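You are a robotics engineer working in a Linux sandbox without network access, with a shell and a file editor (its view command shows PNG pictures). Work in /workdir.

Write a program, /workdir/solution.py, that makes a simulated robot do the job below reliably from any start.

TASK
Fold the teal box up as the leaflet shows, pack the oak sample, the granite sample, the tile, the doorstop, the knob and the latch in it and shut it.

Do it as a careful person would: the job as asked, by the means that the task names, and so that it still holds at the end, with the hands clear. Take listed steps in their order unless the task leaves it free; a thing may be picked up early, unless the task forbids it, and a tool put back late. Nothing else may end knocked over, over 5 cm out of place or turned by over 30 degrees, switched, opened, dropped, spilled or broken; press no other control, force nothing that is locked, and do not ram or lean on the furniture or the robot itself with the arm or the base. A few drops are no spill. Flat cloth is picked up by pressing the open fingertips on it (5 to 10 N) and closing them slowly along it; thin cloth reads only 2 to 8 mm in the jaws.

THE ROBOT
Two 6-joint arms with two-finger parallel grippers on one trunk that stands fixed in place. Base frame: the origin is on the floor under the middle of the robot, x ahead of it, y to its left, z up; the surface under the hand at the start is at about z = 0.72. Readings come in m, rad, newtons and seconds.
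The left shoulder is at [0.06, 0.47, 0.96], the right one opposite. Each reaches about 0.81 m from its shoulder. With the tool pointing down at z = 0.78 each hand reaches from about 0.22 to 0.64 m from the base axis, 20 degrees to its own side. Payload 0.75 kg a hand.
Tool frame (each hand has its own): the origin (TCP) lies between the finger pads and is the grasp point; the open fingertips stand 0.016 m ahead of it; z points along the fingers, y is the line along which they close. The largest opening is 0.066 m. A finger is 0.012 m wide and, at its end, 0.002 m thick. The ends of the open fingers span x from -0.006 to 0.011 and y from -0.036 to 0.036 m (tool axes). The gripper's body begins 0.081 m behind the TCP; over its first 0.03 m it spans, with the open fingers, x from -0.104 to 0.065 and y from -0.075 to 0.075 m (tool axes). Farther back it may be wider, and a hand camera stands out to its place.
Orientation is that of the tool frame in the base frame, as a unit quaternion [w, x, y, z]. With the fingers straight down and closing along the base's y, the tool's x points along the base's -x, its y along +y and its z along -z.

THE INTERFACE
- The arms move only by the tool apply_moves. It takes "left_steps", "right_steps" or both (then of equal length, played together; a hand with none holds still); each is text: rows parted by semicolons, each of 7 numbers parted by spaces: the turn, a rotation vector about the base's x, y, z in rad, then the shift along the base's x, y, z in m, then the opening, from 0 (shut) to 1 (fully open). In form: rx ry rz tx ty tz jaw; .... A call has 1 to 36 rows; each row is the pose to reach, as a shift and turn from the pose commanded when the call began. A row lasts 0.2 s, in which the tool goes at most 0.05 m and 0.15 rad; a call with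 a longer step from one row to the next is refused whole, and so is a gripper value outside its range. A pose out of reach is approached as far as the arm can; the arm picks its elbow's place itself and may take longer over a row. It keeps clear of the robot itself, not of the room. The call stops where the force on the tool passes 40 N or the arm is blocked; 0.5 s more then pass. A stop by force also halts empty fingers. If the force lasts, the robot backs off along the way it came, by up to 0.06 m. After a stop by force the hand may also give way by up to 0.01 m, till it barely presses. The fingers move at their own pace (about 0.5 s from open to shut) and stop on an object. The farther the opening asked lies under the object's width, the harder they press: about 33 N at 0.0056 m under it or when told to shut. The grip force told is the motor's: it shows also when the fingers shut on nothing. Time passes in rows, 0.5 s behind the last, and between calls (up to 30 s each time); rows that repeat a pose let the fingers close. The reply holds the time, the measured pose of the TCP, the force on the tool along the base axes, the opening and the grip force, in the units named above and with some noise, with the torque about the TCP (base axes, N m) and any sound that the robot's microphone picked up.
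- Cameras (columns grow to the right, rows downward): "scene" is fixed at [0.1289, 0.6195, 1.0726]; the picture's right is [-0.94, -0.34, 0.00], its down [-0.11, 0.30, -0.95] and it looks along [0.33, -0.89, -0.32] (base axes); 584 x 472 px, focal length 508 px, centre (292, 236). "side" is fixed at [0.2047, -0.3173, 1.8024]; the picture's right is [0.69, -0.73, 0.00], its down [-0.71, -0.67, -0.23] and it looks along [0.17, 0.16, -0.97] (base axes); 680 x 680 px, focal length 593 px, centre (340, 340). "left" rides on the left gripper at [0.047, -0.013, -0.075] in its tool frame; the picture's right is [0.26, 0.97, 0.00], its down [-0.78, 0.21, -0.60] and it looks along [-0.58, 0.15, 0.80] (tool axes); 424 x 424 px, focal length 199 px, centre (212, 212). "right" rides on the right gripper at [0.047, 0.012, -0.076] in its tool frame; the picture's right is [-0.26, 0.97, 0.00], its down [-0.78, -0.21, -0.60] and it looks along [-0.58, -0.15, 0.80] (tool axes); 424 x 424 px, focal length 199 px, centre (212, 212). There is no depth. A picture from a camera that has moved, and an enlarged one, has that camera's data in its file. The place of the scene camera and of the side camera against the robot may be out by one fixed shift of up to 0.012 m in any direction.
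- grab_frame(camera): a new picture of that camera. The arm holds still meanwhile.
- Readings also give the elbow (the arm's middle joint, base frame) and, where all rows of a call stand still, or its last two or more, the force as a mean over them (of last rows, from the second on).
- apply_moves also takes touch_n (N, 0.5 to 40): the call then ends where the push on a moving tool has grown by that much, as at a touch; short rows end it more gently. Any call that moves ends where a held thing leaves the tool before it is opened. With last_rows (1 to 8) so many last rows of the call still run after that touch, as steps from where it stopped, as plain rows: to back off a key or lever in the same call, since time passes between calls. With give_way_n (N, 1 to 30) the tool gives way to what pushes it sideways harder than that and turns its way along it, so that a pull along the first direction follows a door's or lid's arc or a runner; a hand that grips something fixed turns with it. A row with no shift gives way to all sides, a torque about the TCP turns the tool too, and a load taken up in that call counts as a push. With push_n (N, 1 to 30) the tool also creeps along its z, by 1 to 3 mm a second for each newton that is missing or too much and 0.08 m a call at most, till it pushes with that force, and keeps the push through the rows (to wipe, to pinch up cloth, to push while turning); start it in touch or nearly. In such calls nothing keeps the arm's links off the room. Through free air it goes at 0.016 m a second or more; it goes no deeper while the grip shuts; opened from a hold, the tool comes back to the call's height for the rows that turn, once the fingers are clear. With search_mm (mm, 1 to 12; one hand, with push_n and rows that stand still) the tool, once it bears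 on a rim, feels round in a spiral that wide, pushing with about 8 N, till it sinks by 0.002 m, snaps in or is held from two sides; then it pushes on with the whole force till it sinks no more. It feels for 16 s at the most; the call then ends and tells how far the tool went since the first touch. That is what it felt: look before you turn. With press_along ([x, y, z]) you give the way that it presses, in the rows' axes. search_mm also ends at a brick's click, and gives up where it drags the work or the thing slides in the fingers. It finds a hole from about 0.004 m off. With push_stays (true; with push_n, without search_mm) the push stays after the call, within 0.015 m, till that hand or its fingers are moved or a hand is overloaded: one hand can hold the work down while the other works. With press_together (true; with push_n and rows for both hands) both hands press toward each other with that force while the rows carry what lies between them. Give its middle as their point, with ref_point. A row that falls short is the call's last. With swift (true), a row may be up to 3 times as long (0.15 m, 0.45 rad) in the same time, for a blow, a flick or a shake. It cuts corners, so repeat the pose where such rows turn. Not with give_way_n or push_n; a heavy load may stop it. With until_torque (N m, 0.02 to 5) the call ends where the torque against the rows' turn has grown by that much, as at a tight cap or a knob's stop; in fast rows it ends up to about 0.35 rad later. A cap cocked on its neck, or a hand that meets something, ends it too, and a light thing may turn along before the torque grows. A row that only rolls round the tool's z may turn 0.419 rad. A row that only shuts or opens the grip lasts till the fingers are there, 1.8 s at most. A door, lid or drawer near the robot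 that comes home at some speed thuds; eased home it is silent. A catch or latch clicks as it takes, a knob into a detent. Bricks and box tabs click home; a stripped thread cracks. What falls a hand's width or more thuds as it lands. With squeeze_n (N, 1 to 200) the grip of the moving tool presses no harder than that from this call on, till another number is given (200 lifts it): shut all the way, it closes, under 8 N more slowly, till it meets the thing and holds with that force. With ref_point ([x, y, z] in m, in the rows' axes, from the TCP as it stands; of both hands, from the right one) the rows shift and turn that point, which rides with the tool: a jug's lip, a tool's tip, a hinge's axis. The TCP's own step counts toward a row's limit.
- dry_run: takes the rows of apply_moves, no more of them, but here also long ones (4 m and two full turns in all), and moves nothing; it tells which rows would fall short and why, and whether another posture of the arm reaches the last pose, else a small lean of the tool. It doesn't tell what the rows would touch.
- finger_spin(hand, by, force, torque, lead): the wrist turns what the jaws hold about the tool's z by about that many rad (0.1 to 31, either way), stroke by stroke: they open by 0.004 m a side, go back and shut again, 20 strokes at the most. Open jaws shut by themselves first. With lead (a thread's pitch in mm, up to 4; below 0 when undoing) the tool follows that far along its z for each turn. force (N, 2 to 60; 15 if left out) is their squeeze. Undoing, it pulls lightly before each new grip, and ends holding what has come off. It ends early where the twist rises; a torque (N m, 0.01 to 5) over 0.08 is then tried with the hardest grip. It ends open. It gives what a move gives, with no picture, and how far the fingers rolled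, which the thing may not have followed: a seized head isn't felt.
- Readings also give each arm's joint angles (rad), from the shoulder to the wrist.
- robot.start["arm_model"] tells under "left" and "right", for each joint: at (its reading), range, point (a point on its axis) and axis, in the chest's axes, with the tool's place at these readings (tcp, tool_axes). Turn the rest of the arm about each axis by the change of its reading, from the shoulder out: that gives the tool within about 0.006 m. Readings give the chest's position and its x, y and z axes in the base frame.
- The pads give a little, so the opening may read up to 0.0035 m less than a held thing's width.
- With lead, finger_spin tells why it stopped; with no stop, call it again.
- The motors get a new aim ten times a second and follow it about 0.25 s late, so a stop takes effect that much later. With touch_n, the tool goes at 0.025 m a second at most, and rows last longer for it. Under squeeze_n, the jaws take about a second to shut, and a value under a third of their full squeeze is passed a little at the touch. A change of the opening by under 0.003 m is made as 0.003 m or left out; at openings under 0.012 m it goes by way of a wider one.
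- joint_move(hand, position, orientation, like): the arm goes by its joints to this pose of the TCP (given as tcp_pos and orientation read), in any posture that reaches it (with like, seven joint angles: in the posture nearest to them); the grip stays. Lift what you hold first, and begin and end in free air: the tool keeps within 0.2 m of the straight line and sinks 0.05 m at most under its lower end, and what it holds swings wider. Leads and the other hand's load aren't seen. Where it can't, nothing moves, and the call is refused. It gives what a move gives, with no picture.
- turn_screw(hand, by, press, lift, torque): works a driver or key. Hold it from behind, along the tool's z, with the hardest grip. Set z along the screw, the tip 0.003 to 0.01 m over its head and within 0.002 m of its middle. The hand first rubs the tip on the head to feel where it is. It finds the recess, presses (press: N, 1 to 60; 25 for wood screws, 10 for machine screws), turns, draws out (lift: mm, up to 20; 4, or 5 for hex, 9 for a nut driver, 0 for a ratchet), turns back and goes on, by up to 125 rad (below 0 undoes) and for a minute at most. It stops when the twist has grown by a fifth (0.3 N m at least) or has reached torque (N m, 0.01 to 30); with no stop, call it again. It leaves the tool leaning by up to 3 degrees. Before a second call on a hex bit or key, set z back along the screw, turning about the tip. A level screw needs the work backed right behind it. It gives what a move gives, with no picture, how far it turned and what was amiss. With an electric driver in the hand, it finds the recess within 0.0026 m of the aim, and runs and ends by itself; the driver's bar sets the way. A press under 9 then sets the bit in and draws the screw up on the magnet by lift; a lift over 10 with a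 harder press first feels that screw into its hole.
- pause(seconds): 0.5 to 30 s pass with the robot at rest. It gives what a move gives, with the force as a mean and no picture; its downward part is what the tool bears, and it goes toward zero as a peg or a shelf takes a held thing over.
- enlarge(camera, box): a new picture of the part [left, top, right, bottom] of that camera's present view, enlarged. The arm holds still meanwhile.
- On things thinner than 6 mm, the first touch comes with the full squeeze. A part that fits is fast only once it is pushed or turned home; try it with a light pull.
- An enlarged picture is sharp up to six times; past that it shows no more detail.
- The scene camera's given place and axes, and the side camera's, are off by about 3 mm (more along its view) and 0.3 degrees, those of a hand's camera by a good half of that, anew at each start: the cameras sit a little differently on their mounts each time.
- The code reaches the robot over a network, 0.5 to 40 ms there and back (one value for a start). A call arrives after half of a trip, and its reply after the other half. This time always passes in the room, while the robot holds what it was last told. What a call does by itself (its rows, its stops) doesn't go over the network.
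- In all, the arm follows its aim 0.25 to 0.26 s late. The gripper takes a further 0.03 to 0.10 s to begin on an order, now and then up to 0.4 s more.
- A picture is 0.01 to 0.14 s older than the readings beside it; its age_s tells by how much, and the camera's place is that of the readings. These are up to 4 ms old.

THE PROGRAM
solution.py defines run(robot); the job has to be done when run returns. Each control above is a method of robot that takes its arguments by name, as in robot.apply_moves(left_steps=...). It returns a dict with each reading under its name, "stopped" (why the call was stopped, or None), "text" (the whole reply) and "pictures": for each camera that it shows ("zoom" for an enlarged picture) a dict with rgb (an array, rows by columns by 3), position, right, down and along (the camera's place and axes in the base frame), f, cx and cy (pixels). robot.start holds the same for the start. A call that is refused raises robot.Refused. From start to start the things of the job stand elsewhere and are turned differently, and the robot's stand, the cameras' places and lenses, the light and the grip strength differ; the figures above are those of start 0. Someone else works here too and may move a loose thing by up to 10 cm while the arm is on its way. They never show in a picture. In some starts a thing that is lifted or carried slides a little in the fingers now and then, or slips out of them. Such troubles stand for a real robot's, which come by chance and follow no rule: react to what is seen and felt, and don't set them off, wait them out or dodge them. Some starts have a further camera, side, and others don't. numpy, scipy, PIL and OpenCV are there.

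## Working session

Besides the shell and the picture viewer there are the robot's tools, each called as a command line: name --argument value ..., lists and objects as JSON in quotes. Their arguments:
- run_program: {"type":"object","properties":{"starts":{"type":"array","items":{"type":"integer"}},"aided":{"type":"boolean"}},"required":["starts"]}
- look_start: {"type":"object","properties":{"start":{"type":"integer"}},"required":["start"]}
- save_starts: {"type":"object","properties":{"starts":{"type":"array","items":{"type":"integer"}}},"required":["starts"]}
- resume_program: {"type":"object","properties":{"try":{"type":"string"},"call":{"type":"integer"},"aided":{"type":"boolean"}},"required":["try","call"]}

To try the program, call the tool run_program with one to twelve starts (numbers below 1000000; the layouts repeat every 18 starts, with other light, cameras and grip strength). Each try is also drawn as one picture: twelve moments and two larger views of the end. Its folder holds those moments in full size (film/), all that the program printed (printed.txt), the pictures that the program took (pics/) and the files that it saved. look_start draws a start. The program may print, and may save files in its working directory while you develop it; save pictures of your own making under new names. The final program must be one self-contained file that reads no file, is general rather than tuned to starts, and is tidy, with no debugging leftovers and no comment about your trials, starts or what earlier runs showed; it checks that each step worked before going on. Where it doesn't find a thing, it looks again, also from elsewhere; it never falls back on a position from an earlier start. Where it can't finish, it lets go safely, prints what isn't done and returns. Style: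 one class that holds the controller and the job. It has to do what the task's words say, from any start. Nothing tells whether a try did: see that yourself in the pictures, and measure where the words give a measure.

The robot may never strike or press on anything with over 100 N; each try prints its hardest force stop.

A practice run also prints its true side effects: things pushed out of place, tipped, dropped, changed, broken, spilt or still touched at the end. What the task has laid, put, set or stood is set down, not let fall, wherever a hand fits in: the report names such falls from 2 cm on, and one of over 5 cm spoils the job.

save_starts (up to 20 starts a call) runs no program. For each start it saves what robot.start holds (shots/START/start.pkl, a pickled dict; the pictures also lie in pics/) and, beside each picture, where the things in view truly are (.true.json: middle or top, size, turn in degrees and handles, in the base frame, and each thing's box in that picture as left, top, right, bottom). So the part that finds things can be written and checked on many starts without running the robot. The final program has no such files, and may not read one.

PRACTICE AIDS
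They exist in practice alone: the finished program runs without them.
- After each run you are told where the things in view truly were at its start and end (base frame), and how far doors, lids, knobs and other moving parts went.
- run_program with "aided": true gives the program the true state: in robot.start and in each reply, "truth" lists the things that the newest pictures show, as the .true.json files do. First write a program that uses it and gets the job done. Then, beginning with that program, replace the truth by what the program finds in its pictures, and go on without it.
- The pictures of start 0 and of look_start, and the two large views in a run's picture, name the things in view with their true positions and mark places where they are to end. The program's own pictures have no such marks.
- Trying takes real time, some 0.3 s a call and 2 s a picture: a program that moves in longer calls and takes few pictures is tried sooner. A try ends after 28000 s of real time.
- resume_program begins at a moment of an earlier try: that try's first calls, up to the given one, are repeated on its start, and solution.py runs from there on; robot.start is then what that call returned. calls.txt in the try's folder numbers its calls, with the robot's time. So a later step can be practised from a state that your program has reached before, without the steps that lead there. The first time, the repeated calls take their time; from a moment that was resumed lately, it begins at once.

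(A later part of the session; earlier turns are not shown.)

View /workdir/runs/076_start54/film.png

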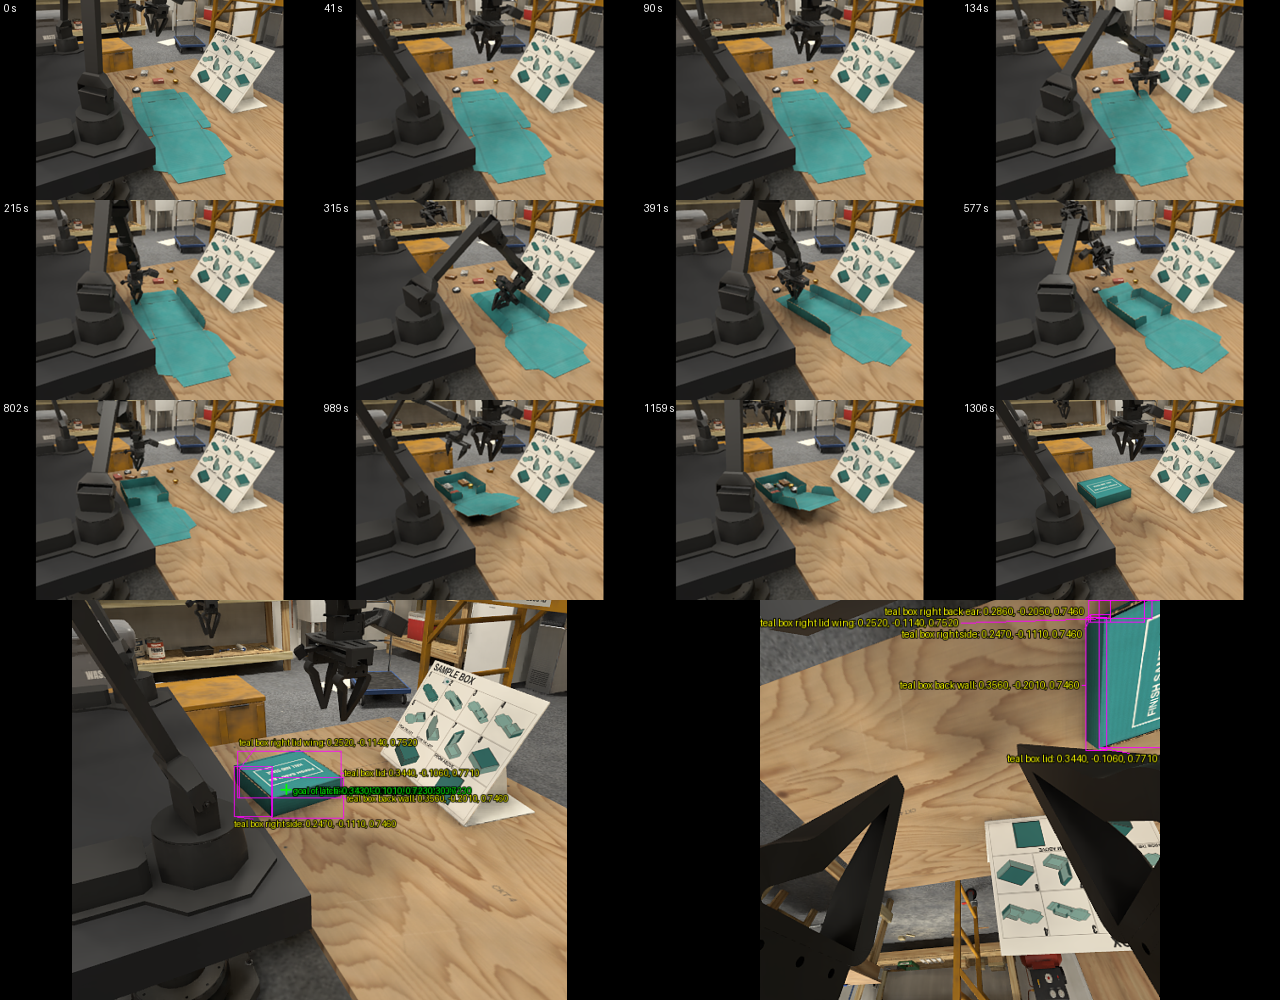

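run_program --starts '[64,65,67,68,70,56]' --aided true

```text
start 64: the program ran to its end; ended at 1191 s after 652 calls; force stops 0; side effects: none; picture: runs/077_start64/film.png
truly, at the start (base frame, m): teal box middle [0.432, -0.243, 0.721], turned 157.0 degrees; oak sample middle [0.431, 0.028, 0.729], turned -38.0 degrees; teal box inside top [0.431, -0.244, 0.723], turned 157.0 degrees; granite sample middle [0.464, 0.131, 0.729], turned 172.0 degrees; tile middle [0.595, 0.255, 0.729], turned 10.0 degrees; doorstop middle [0.317, 0.102, 0.731], turned -146.0 degrees; knob middle [0.385, 0.285, 0.731], turned -137.0 degrees; latch middle [0.639, 0.092, 0.73], turned 44.0 degrees; teal box right front ear middle [0.371, -0.078, 0.721], turned to -0.0 degrees (shut 90.0, open 0.0); teal box right side middle [0.32, -0.195, 0.721], turned to 0.0 degrees (shut 90.0, open 0.0); teal box front wall middle [0.481, -0.127, 0.721], turned to -0.0 degrees (shut 90.0, open 0.0); teal box wall top middle [0.492, -0.101, 0.721], turned to -0.0 degrees (shut 90.0, open 0.0); teal box inner wall middle [0.503, -0.076, 0.721], turned to 0.0 degrees (shut 90.0, open 0.0); teal box right back ear middle [0.271, -0.31, 0.721], turned to 0.0 degrees (shut 90.0, open 0.0); teal box left front ear middle [0.593, -0.173, 0.721], turned to -0.0 degrees (shut 90.0, open 0.0); teal box left side middle [0.543, -0.29, 0.721], turned to 0.0 degrees (shut 90.0, open 0.0)
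truly, at the end (base frame, m): teal box middle [0.361, -0.027, 0.721], turned 180.0 degrees; oak sample middle [0.308, 0.018, 0.753], turned 94.0 degrees; teal box inside top [0.361, -0.029, 0.723], turned 180.0 degrees; granite sample middle [0.309, -0.086, 0.732], turned -89.0 degrees; tile middle [0.408, 0.015, 0.732], turned 90.0 degrees; doorstop middle [0.416, -0.092, 0.734], turned 74.0 degrees; knob middle [0.408, -0.038, 0.734], turned -46.0 degrees; latch middle [0.629, 0.1, 0.73], turned 60.0 degrees; teal box lid flap middle [0.359, -0.387, 0.766], turned to 0.1 degrees (shut 90.0, open 0.0); teal box lid middle [0.359, -0.272, 0.748], turned to -3.0 degrees (shut 90.0, open 0.0); teal box right lid wing middle [0.248, -0.275, 0.748], turned to 0.3 degrees (shut 90.0, open 0.0); teal box left lid wing middle [0.471, -0.276, 0.748], turned to 0.4 degrees (shut 90.0, open 0.0); teal box back wall middle [0.36, -0.153, 0.727], turned to 12.3 degrees (shut 90.0, open 0.0); teal box right back ear middle [0.291, -0.125, 0.747], turned to 90.0 degrees (shut 90.0, open 0.0); teal box left back ear middle [0.43, -0.126, 0.747], turned to 89.7 degrees (shut 90.0, open 0.0); teal box wall top middle [0.362, 0.071, 0.771], turned to 81.1 degrees (shut 90.0, open 0.0)
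truly, parts that move: teal box right front ear turns from 90 (shut) to 0 (open) degrees: -0 at the start, -6.4 to 157.9 on the way, 89.8 at the end; teal box right side turns from 90 (shut) to 0 (open) degrees: 0 at the start, -0.1 to 138.5 on the way, 88.7 at the end; teal box front wall turns from 90 (shut) to 0 (open) degrees: -0 at the start, -0.7 to 90.9 on the way, 89.5 at the end; teal box wall top turns from 90 (shut) to 0 (open) degrees: -0 at the start, -0.2 to 103.4 on the way, 81.1 at the end; teal box inner wall turns from 90 (shut) to 0 (open) degrees: 0 at the start, 0 to 108.8 on the way, 98 at the end; teal box right back ear turns from 90 (shut) to 0 (open) degrees: 0 at the start, -6.2 to 158.4 on the way, 90 at the end; teal box left front ear turns from 90 (shut) to 0 (open) degrees: -0 at the start, -7.7 to 157.5 on the way, 89.9 at the end; teal box left side turns from 90 (shut) to 0 (open) degrees: 0 at the start, -0.1 to 139.7 on the way, 88.5 at the end
502 pack did not work: the left hand met something on its way
523 pack did not work: the left hand met something on its way
565 pack did not work: the left hand met something on its way
602 pack did not work: the left hand met something on its way
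602 Not done (not to be seen: oak sample): the box is not shut; not packed: oak sample, latch.
602 END calls 652 t 1191 cpu 103 {'gran': '-52 -59 12', 'tile': '47 42 12', 'door': '55 -65 14', 'knob': '47 -11 14'} front 90 back 12 lid -3 tuck 0 w+ 0 w- 0

start 65: the program ran to its end; ended at 1471 s after 767 calls; force stops 0; side effects: none; picture: runs/077_start65/film.png
truly, at the start (base frame, m): teal box middle [0.365, -0.251, 0.721], turned 151.0 degrees; oak sample middle [0.39, 0.074, 0.729], turned 87.0 degrees; teal box inside top [0.364, -0.253, 0.723], turned 151.0 degrees; granite sample middle [0.578, -0.038, 0.729], turned -91.0 degrees; tile middle [0.417, 0.19, 0.729], turned -106.0 degrees; doorstop middle [0.28, 0.011, 0.731], turned 17.0 degrees; knob middle [0.53, 0.16, 0.731], turned 85.0 degrees; latch middle [0.268, 0.098, 0.73], turned 92.0 degrees; teal box left side middle [0.472, -0.309, 0.721], turned to 0.0 degrees (shut 90.0, open 0.0); teal box front wall middle [0.426, -0.14, 0.721], turned to -0.0 degrees (shut 90.0, open 0.0); teal box left front ear middle [0.532, -0.197, 0.721], turned to -0.0 degrees (shut 90.0, open 0.0); teal box wall top middle [0.439, -0.116, 0.721], turned to -0.0 degrees (shut 90.0, open 0.0); teal box inner wall middle [0.452, -0.092, 0.721], turned to 0.0 degrees (shut 90.0, open 0.0); teal box back wall middle [0.305, -0.362, 0.721], turned to -0.0 degrees (shut 90.0, open 0.0); teal box left back ear middle [0.411, -0.419, 0.721], turned to 0.0 degrees (shut 90.0, open 0.0); teal box right side middle [0.259, -0.193, 0.721], turned to 0.0 degrees (shut 90.0, open 0.0)
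truly, at the end (base frame, m): teal box middle [0.408, -0.139, 0.721], turned -172.0 degrees; oak sample middle [0.452, -0.089, 0.732], turned 98.0 degrees; teal box inside top [0.408, -0.141, 0.723], turned -172.0 degrees; granite sample middle [0.369, -0.199, 0.732], turned -80.0 degrees; tile middle [0.352, -0.104, 0.732], turned -81.0 degrees; doorstop middle [0.47, -0.195, 0.734], turned 145.0 degrees; knob middle [0.461, -0.144, 0.734], turned 50.0 degrees; latch middle [0.411, -0.141, 0.733], turned -82.0 degrees; teal box right back ear middle [0.354, -0.246, 0.746], turned to 89.9 degrees (shut 90.0, open 0.0); teal box back wall middle [0.423, -0.24, 0.746], turned to 87.5 degrees (shut 90.0, open 0.0); teal box right lid wing middle [0.317, -0.156, 0.751], turned to 88.8 degrees (shut 90.0, open 0.0); teal box right side middle [0.312, -0.153, 0.746], turned to 89.5 degrees (shut 90.0, open 0.0); teal box left back ear middle [0.491, -0.226, 0.746], turned to 90.0 degrees (shut 90.0, open 0.0); teal box lid middle [0.409, -0.146, 0.77], turned to 92.6 degrees (shut 90.0, open 0.0); teal box left lid wing middle [0.5, -0.129, 0.751], turned to 89.3 degrees (shut 90.0, open 0.0)
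truly, parts that move: teal box left side turns from 90 (shut) to 0 (open) degrees: 0 at the start, -0.1 to 139.2 on the way, 88.8 at the end; teal box front wall turns from 90 (shut) to 0 (open) degrees: -0 at the start, -1.4 to 90.5 on the way, 89.5 at the end; teal box left front ear turns from 90 (shut) to 0 (open) degrees: -0 at the start, -7.7 to 157.6 on the way, 89.6 at the end; teal box wall top turns from 90 (shut) to 0 (open) degrees: -0 at the start, -0.5 to 105.7 on the way, 82.6 at the end; teal box inner wall turns from 90 (shut) to 0 (open) degrees: 0 at the start, -0.1 to 108.7 on the way, 96.5 at the end; teal box back wall turns from 90 (shut) to 0 (open) degrees: -0 at the start, -0.6 to 87.5 on the way, 87.5 at the end; teal box left back ear turns from 90 (shut) to 0 (open) degrees: 0 at the start, -7 to 158.7 on the way, 90 at the end; teal box right side turns from 90 (shut) to 0 (open) degrees: 0 at the start, -0.1 to 138 on the way, 89.5 at the end
723 The box is folded, packed and shut.
723 END calls 767 t 1471 cpu 112 {'oak ': '51 43 12', 'gran': '-47 -54 12', 'tile': '-51 42 12', 'door': '54 -64 14', 'knob': '52 -12 14', 'latc': '3 -2 13'} front 90 back 88 lid 93 tuck 87 w+ 89 w- 89

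start 67: the program ran to its end; ended at 1359 s after 693 calls; force stops 0; side effects: none; picture: runs/077_start67/film.png
truly, at the start (base frame, m): teal box middle [0.326, -0.14, 0.721], turned 173.0 degrees; oak sample middle [0.314, 0.245, 0.729], turned -37.0 degrees; teal box inside top [0.326, -0.141, 0.723], turned 173.0 degrees; granite sample middle [0.413, 0.164, 0.729], turned 97.0 degrees; tile middle [0.571, 0.258, 0.729], turned 13.0 degrees; doorstop middle [0.332, 0.104, 0.731], turned -41.0 degrees; knob middle [0.638, 0.171, 0.731], turned -11.0 degrees; latch middle [0.508, 0.18, 0.73], turned -174.0 degrees; teal box front wall middle [0.341, -0.014, 0.721], turned to -0.0 degrees (shut 90.0, open 0.0); teal box wall top middle [0.344, 0.014, 0.721], turned to -0.0 degrees (shut 90.0, open 0.0); teal box inner wall middle [0.347, 0.041, 0.721], turned to 0.0 degrees (shut 90.0, open 0.0); teal box left front ear middle [0.461, -0.027, 0.721], turned to -0.0 degrees (shut 90.0, open 0.0); teal box right front ear middle [0.221, 0.001, 0.721], turned to -0.0 degrees (shut 90.0, open 0.0); teal box left side middle [0.446, -0.154, 0.721], turned to 0.0 degrees (shut 90.0, open 0.0); teal box right side middle [0.206, -0.125, 0.721], turned to 0.0 degrees (shut 90.0, open 0.0); teal box back wall middle [0.311, -0.265, 0.721], turned to -0.0 degrees (shut 90.0, open 0.0)
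truly, at the end (base frame, m): teal box middle [0.355, -0.082, 0.721], turned -155.0 degrees; oak sample middle [0.334, -0.154, 0.732], turned 114.0 degrees; teal box inside top [0.355, -0.083, 0.723], turned -155.0 degrees; granite sample middle [0.383, -0.025, 0.732], turned 116.0 degrees; tile middle [0.294, -0.068, 0.732], turned 115.0 degrees; doorstop middle [0.429, -0.117, 0.734], turned -155.0 degrees; knob middle [0.409, -0.069, 0.734], turned -36.0 degrees; latch middle [0.361, -0.094, 0.733], turned 116.0 degrees; teal box right back ear middle [0.334, -0.2, 0.746], turned to 90.5 degrees (shut 90.0, open 0.0); teal box back wall middle [0.398, -0.174, 0.746], turned to 89.1 degrees (shut 90.0, open 0.0); teal box right lid wing middle [0.273, -0.124, 0.748], turned to 90.0 degrees (shut 90.0, open 0.0); teal box right side middle [0.267, -0.123, 0.746], turned to 89.5 degrees (shut 90.0, open 0.0); teal box lid middle [0.357, -0.087, 0.767], turned to 92.9 degrees (shut 90.0, open 0.0); teal box left back ear middle [0.459, -0.141, 0.746], turned to 90.3 degrees (shut 90.0, open 0.0)
truly, parts that move: teal box front wall turns from 90 (shut) to 0 (open) degrees: -0 at the start, -4.5 to 90.9 on the way, 89.5 at the end; teal box wall top turns from 90 (shut) to 0 (open) degrees: -0 at the start, -0.2 to 100.5 on the way, 81.7 at the end; teal box inner wall turns from 90 (shut) to 0 (open) degrees: 0 at the start, 0 to 108.7 on the way, 97.4 at the end; teal box left front ear turns from 90 (shut) to 0 (open) degrees: -0 at the start, -7.4 to 158.4 on the way, 89.6 at the end; teal box right front ear turns from 90 (shut) to 0 (open) degrees: -0 at the start, -5.2 to 158.4 on the way, 89.6 at the end; teal box left side turns from 90 (shut) to 0 (open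) degrees: 0 at the start, 0 to 139.5 on the way, 88.7 at the end; teal box right side turns from 90 (shut) to 0 (open) degrees: 0 at the start, -0.1 to 138 on the way, 89.5 at the end; teal box back wall turns from 90 (shut) to 0 (open) degrees: -0 at the start, -0.4 to 89.1 on the way, 89.1 at the end
611 bend tuck did not work: the right hand holds 0.0 mm
623 bend tuck did not work: the right hand holds 0.0 mm
635 bend tuck did not work: the right hand holds 0.0 mm
647 The box is folded, packed and shut.
647 END calls 693 t 1359 cpu 102 {'oak ': '-49 -56 12', 'gran': '49 40 12', 'tile': '-49 38 12', 'door': '52 -63 14', 'knob': '54 -11 14', 'latc': '0 -13 13'} front 90 back 89 lid 93 tuck 87 w+ 90 w- 90

start 68: the program ran to its end; ended at 1374 s after 682 calls; force stops 0; side effects: none; picture: runs/077_start68/film.png
truly, at the start (base frame, m): teal box middle [0.434, -0.181, 0.721], turned 165.0 degrees; oak sample middle [0.413, 0.267, 0.729], turned -163.0 degrees; teal box inside top [0.433, -0.183, 0.723], turned 165.0 degrees; granite sample middle [0.392, 0.109, 0.729], turned -40.0 degrees; tile middle [0.658, 0.203, 0.729], turned -133.0 degrees; doorstop middle [0.255, 0.069, 0.731], turned -8.0 degrees; knob middle [0.419, 0.196, 0.731], turned -73.0 degrees; latch middle [0.272, 0.233, 0.73], turned 16.0 degrees; teal box right side middle [0.316, -0.15, 0.721], turned to 0.0 degrees (shut 90.0, open 0.0); teal box front wall middle [0.466, -0.059, 0.721], turned to -0.0 degrees (shut 90.0, open 0.0); teal box right front ear middle [0.349, -0.027, 0.721], turned to -0.0 degrees (shut 90.0, open 0.0); teal box wall top middle [0.473, -0.032, 0.721], turned to -0.0 degrees (shut 90.0, open 0.0); teal box inner wall middle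 [0.48, -0.006, 0.721], turned to 0.0 degrees (shut 90.0, open 0.0); teal box back wall middle [0.401, -0.303, 0.721], turned to -0.0 degrees (shut 90.0, open 0.0); teal box left side middle [0.551, -0.212, 0.721], turned to 0.0 degrees (shut 90.0, open 0.0); teal box right back ear middle [0.285, -0.272, 0.721], turned to 0.0 degrees (shut 90.0, open 0.0)
truly, at the end (base frame, m): teal box middle [0.341, -0.098, 0.721], turned -172.0 degrees; oak sample middle [0.282, -0.061, 0.732], turned -83.0 degrees; teal box inside top [0.341, -0.1, 0.723], turned -172.0 degrees; granite sample middle [0.382, -0.049, 0.732], turned 98.0 degrees; tile middle [0.3, -0.158, 0.732], turned 99.0 degrees; doorstop middle [0.398, -0.15, 0.734], turned 89.0 degrees; knob middle [0.392, -0.107, 0.734], turned 25.0 degrees; latch middle [0.339, -0.106, 0.733], turned 98.0 degrees; teal box right back ear middle [0.286, -0.205, 0.746], turned to 91.0 degrees (shut 90.0, open 0.0); teal box back wall middle [0.355, -0.2, 0.746], turned to 87.5 degrees (shut 90.0, open 0.0); teal box left back ear middle [0.423, -0.185, 0.746], turned to 91.0 degrees (shut 90.0, open 0.0); teal box lid middle [0.342, -0.105, 0.772], turned to 91.7 degrees (shut 90.0, open 0.0); teal box right lid wing middle [0.25, -0.115, 0.752], turned to 89.8 degrees (shut 90.0, open 0.0); teal box right side middle [0.245, -0.112, 0.746], turned to 89.5 degrees (shut 90.0, open 0.0)
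truly, parts that move: teal box right side turns from 90 (shut) to 0 (open) degrees: 0 at the start, -0.1 to 139 on the way, 89.5 at the end; teal box front wall turns from 90 (shut) to 0 (open) degrees: -0 at the start, -1.1 to 90.8 on the way, 89.5 at the end; teal box right front ear turns from 90 (shut) to 0 (open) degrees: -0 at the start, -6.8 to 158.4 on the way, 89.6 at the end; teal box wall top turns from 90 (shut) to 0 (open) degrees: -0 at the start, -0.1 to 104.2 on the way, 81.4 at the end; teal box inner wall turns from 90 (shut) to 0 (open) degrees: 0 at the start, 0 to 108.8 on the way, 97.6 at the end; teal box back wall turns from 90 (shut) to 0 (open) degrees: -0 at the start, -0.8 to 87.5 on the way, 87.5 at the end; teal box left side turns from 90 (shut) to 0 (open) degrees: 0 at the start, -0.6 to 139.4 on the way, 88.6 at the end; teal box right back ear turns from 90 (shut) to 0 (open) degrees: 0 at the start, -7.9 to 157.7 on the way, 91 at the end
399 pack did not work: the left hand holds 0.0 mm
636 The box is folded, packed and shut.
636 END calls 682 t 1374 cpu 120 {'oak ': '-53 45 12', 'gran': '47 43 12', 'tile': '-49 -54 12', 'door': '49 -59 14', 'knob': '49 -16 14', 'latc': '-3 -8 13'} front 90 back 88 lid 92 tuck 88 w+ 89 w- 90

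start 70: the program ran to its end; ended at 321 s after 144 calls; force stops 0; side effects: sb box front is still touched; sb box left front ear is still touched; picture: runs/077_start70/film.png
truly, at the start (base frame, m): teal box middle [0.396, -0.306, 0.721], turned -173.0 degrees; oak sample middle [0.448, 0.24, 0.729], turned -105.0 degrees; teal box inside top [0.396, -0.308, 0.723], turned -173.0 degrees; granite sample middle [0.538, 0.023, 0.729], turned 152.0 degrees; tile middle [0.602, 0.108, 0.729], turned 159.0 degrees; doorstop middle [0.269, 0.156, 0.731], turned -161.0 degrees; knob middle [0.438, 0.008, 0.731], turned 64.0 degrees; latch middle [0.454, 0.1, 0.73], turned -173.0 degrees; teal box wall top middle [0.378, -0.153, 0.721], turned to -0.0 degrees (shut 90.0, open 0.0); teal box inner wall middle [0.375, -0.126, 0.721], turned to 0.0 degrees (shut 90.0, open 0.0); teal box front wall middle [0.382, -0.181, 0.721], turned to -0.0 degrees (shut 90.0, open 0.0); teal box right front ear middle [0.261, -0.193, 0.721], turned to -0.0 degrees (shut 90.0, open 0.0); teal box right side middle [0.276, -0.32, 0.721], turned to 0.0 degrees (shut 90.0, open 0.0); teal box left front ear middle [0.502, -0.166, 0.721], turned to -0.0 degrees (shut 90.0, open 0.0); teal box left side middle [0.516, -0.292, 0.721], turned to 0.0 degrees (shut 90.0, open 0.0); teal box back wall middle [0.41, -0.432, 0.721], turned to -0.0 degrees (shut 90.0, open 0.0)
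truly, at the end (base frame, m): teal box middle [0.408, -0.567, 0.971], turned -83.0 degrees; oak sample middle [0.448, 0.24, 0.729], turned -105.0 degrees; teal box inside top [0.41, -0.567, 0.971], turned -83.0 degrees; granite sample middle [0.538, 0.023, 0.729], turned 152.0 degrees; tile middle [0.602, 0.108, 0.729], turned 159.0 degrees; doorstop middle [0.269, 0.156, 0.731], turned -161.0 degrees; knob middle [0.438, 0.008, 0.731], turned 64.0 degrees; latch middle [0.454, 0.1, 0.73], turned -173.0 degrees; teal box left front ear middle [0.311, -0.433, 1.014], turned to 22.7 degrees (shut 90.0, open 0.0); teal box wall top middle [0.289, -0.54, 1.065], turned to 0.6 degrees (shut 90.0, open 0.0); teal box front wall middle [0.311, -0.544, 1.048], turned to -2.2 degrees (shut 90.0, open 0.0); teal box inner wall middle [0.267, -0.535, 1.081], turned to 0.3 degrees (shut 90.0, open 0.0); teal box left side middle [0.4, -0.456, 0.928], turned to 22.0 degrees (shut 90.0, open 0.0); teal box right front ear middle [0.337, -0.625, 1.107], turned to -1.0 degrees (shut 90.0, open 0.0); teal box right side middle [0.435, -0.648, 1.029], turned to 81.8 degrees (shut 90.0, open 0.0); teal box left back ear middle [0.497, -0.479, 0.851], turned to 0.3 degrees (shut 90.0, open 0.0)
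truly, parts that move: teal box wall top turns from 90 (shut) to 0 (open) degrees: -0 at the start, -0 to 0.6 on the way, 0.6 at the end; teal box inner wall turns from 90 (shut) to 0 (open) degrees: 0 at the start, 0 to 0.3 on the way, 0.3 at the end; teal box front wall turns from 90 (shut) to 0 (open) degrees: -0 at the start, -5.8 to 0.3 on the way, -2.2 at the end; teal box right front ear turns from 90 (shut) to 0 (open) degrees: -0 at the start, -6.9 to 0.2 on the way, -1 at the end; teal box right side turns from 90 (shut) to 0 (open) degrees: 0 at the start, -0.1 to 139.3 on the way, 81.8 at the end; teal box left front ear turns from 90 (shut) to 0 (open) degrees: -0 at the start, -0 to 50.7 on the way, 22.7 at the end; teal box left side turns from 90 (shut) to 0 (open) degrees: 0 at the start, -0.1 to 55.4 on the way, 22 at the end; teal box back wall turns from 90 (shut) to 0 (open) degrees: -0 at the start, -0.7 to 0.3 on the way, -0 at the end
115 Not done (the box is not to be made out): the box is neither folded up nor shut; not packed: oak sample, granite sample, tile, doorstop, knob, latch.
115 END calls 144 t 321 cpu 42 {} front -2 back -0 lid 0 tuck 0 w+ 0 w- 0

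start 56: the program ran to its end; ended at 366 s after 170 calls; force stops 3, the hardest at 51 N; side effects: none; picture: runs/077_start56/film.png
truly, at the start (base frame, m): teal box middle [0.329, -0.356, 0.721], turned 142.0 degrees; oak sample middle [0.418, 0.023, 0.729], turned -2.0 degrees; teal box inside top [0.328, -0.357, 0.723], turned 142.0 degrees; granite sample middle [0.293, 0.13, 0.729], turned 3.0 degrees; tile middle [0.504, -0.047, 0.729], turned -85.0 degrees; doorstop middle [0.263, 0.044, 0.731], turned -35.0 degrees; knob middle [0.416, 0.11, 0.731], turned 92.0 degrees; latch middle [0.314, -0.068, 0.73], turned 143.0 degrees; teal box front wall middle [0.406, -0.255, 0.721], turned to -0.0 degrees (shut 90.0, open 0.0); teal box wall top middle [0.423, -0.233, 0.721], turned to -0.0 degrees (shut 90.0, open 0.0); teal box inner wall middle [0.439, -0.212, 0.721], turned to 0.0 degrees (shut 90.0, open 0.0); teal box right side middle [0.233, -0.282, 0.721], turned to 0.0 degrees (shut 90.0, open 0.0); teal box right front ear middle [0.311, -0.181, 0.721], turned to -0.0 degrees (shut 90.0, open 0.0); teal box left side middle [0.425, -0.429, 0.721], turned to 0.0 degrees (shut 90.0, open 0.0); teal box left front ear middle [0.503, -0.328, 0.721], turned to -0.0 degrees (shut 90.0, open 0.0); teal box back wall middle [0.252, -0.456, 0.721], turned to -0.0 degrees (shut 90.0, open 0.0)
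truly, at the end (base frame, m): teal box middle [0.451, -0.858, 0.745], turned 41.0 degrees; oak sample middle [0.418, 0.023, 0.729], turned -2.0 degrees; teal box inside top [0.45, -0.857, 0.747], turned 41.0 degrees; granite sample middle [0.293, 0.13, 0.729], turned 3.0 degrees; tile middle [0.504, -0.047, 0.729], turned -85.0 degrees; doorstop middle [0.263, 0.044, 0.731], turned -35.0 degrees; knob middle [0.416, 0.11, 0.731], turned 92.0 degrees; latch middle [0.314, -0.068, 0.73], turned 143.0 degrees; teal box lid flap middle [0.225, -0.598, 0.722], turned to -1.2 degrees (shut 90.0, open 0.0); teal box right lid wing middle [0.383, -0.61, 0.722], turned to 0.9 degrees (shut 90.0, open 0.0); teal box right back ear middle [0.462, -0.686, 0.771], turned to 16.3 degrees (shut 90.0, open 0.0); teal box lid middle [0.302, -0.686, 0.722], turned to 51.9 degrees (shut 90.0, open 0.0); sample box leaflet middle [0.654, -0.369, 0.853], turned -87.0 degrees
truly, parts that move: teal box front wall turns from 90 (shut) to 0 (open) degrees: -0 at the start, -0 to 0.9 on the way, 0.5 at the end; teal box wall top turns from 90 (shut) to 0 (open) degrees: -0 at the start, -0 to 0.4 on the way, 0.4 at the end; teal box inner wall turns from 90 (shut) to 0 (open) degrees: 0 at the start, 0 to 0.1 on the way, 0.1 at the end; teal box right side turns from 90 (shut) to 0 (open) degrees: 0 at the start, -4 to 2.2 on the way, -2.3 at the end; teal box right front ear turns from 90 (shut) to 0 (open) degrees: -0 at the start, -0 to 1.1 on the way, 1 at the end; teal box left side turns from 90 (shut) to 0 (open) degrees: 0 at the start, -0.1 to 137.9 on the way, 80.3 at the end; teal box left front ear turns from 90 (shut) to 0 (open) degrees: -0 at the start, -5 to 0.1 on the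 way, -1 at the end; teal box back wall turns from 90 (shut) to 0 (open) degrees: -0 at the start, -100.7 to 0.6 on the way, -100.7 at the end
79 stand side did not work: stopped in row 26 (right hand): the force on the tool passed its limit at 40 N (the readings are from after the stop); the commanded pose is now the measured one
113 tip ear did not work: stopped in row 1 (right hand): the force on the tool passed its limit at 51 N (the readings are from after the stop); the commanded pose is now the measured one
113 Not done (the box is not to be made out): the box is neither folded up nor shut; not packed: oak sample, granite sample, tile, doorstop, knob, latch.
113 END calls 170 t 366 cpu 56 {} front 0 back -101 lid 52 tuck -1 w+ 0 w- 1
```

```bash
cd /workdir/dev; ls /workdir | head -50; ls -d /workdir/*077* /workdir/*/077* 2>/dev/null; cat fl; wc -l *.py | tail -40
```

```text
__pycache__
dev
m.png
pics
runs
shots
solution.py
start0
v
/workdir/runs/077_start56
/workdir/runs/077_start64
/workdir/runs/077_start65
/workdir/runs/077_start67
/workdir/runs/077_start68
/workdir/runs/077_start70
#!/bin/bash
# fl [run] from to : lines of full.txt between two step call numbers (or step names)
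R=$(ls -d /workdir/runs/$1* | tail -1); sed -n "/== .*$2/,/== .*$3/p" $R/full.txt | cut -c1-${4:-170} | sed 's/^ *//'
    15 cal3.py
   117 dv.py
    64 fake.py
   297 g.py
   161 i.py
   275 j.py
   177 l.py
    19 lay.py
    12 mont.py
    19 o.py
   165 p.py
     4 r.py
   184 s.py
    14 show.py
     6 st.py
     2 sub.py
    20 sv.py
    18 t1.py
    15 t10.py
    14 t11.py
    15 t12.py
     9 t13.py
     8 t14.py
     9 t15.py
    20 t2.py
    20 t3.py
    15 t4.py
    20 t5.py
     9 t6.py
    14 t7.py
    26 t8.py
    21 t9.py
   192 v.py
   149 w.py
    22 ws.py
    22 x_probe.py
    13 x_slip.py
    15 x_swing.py
     8 x_truth.py
  2678 total
```

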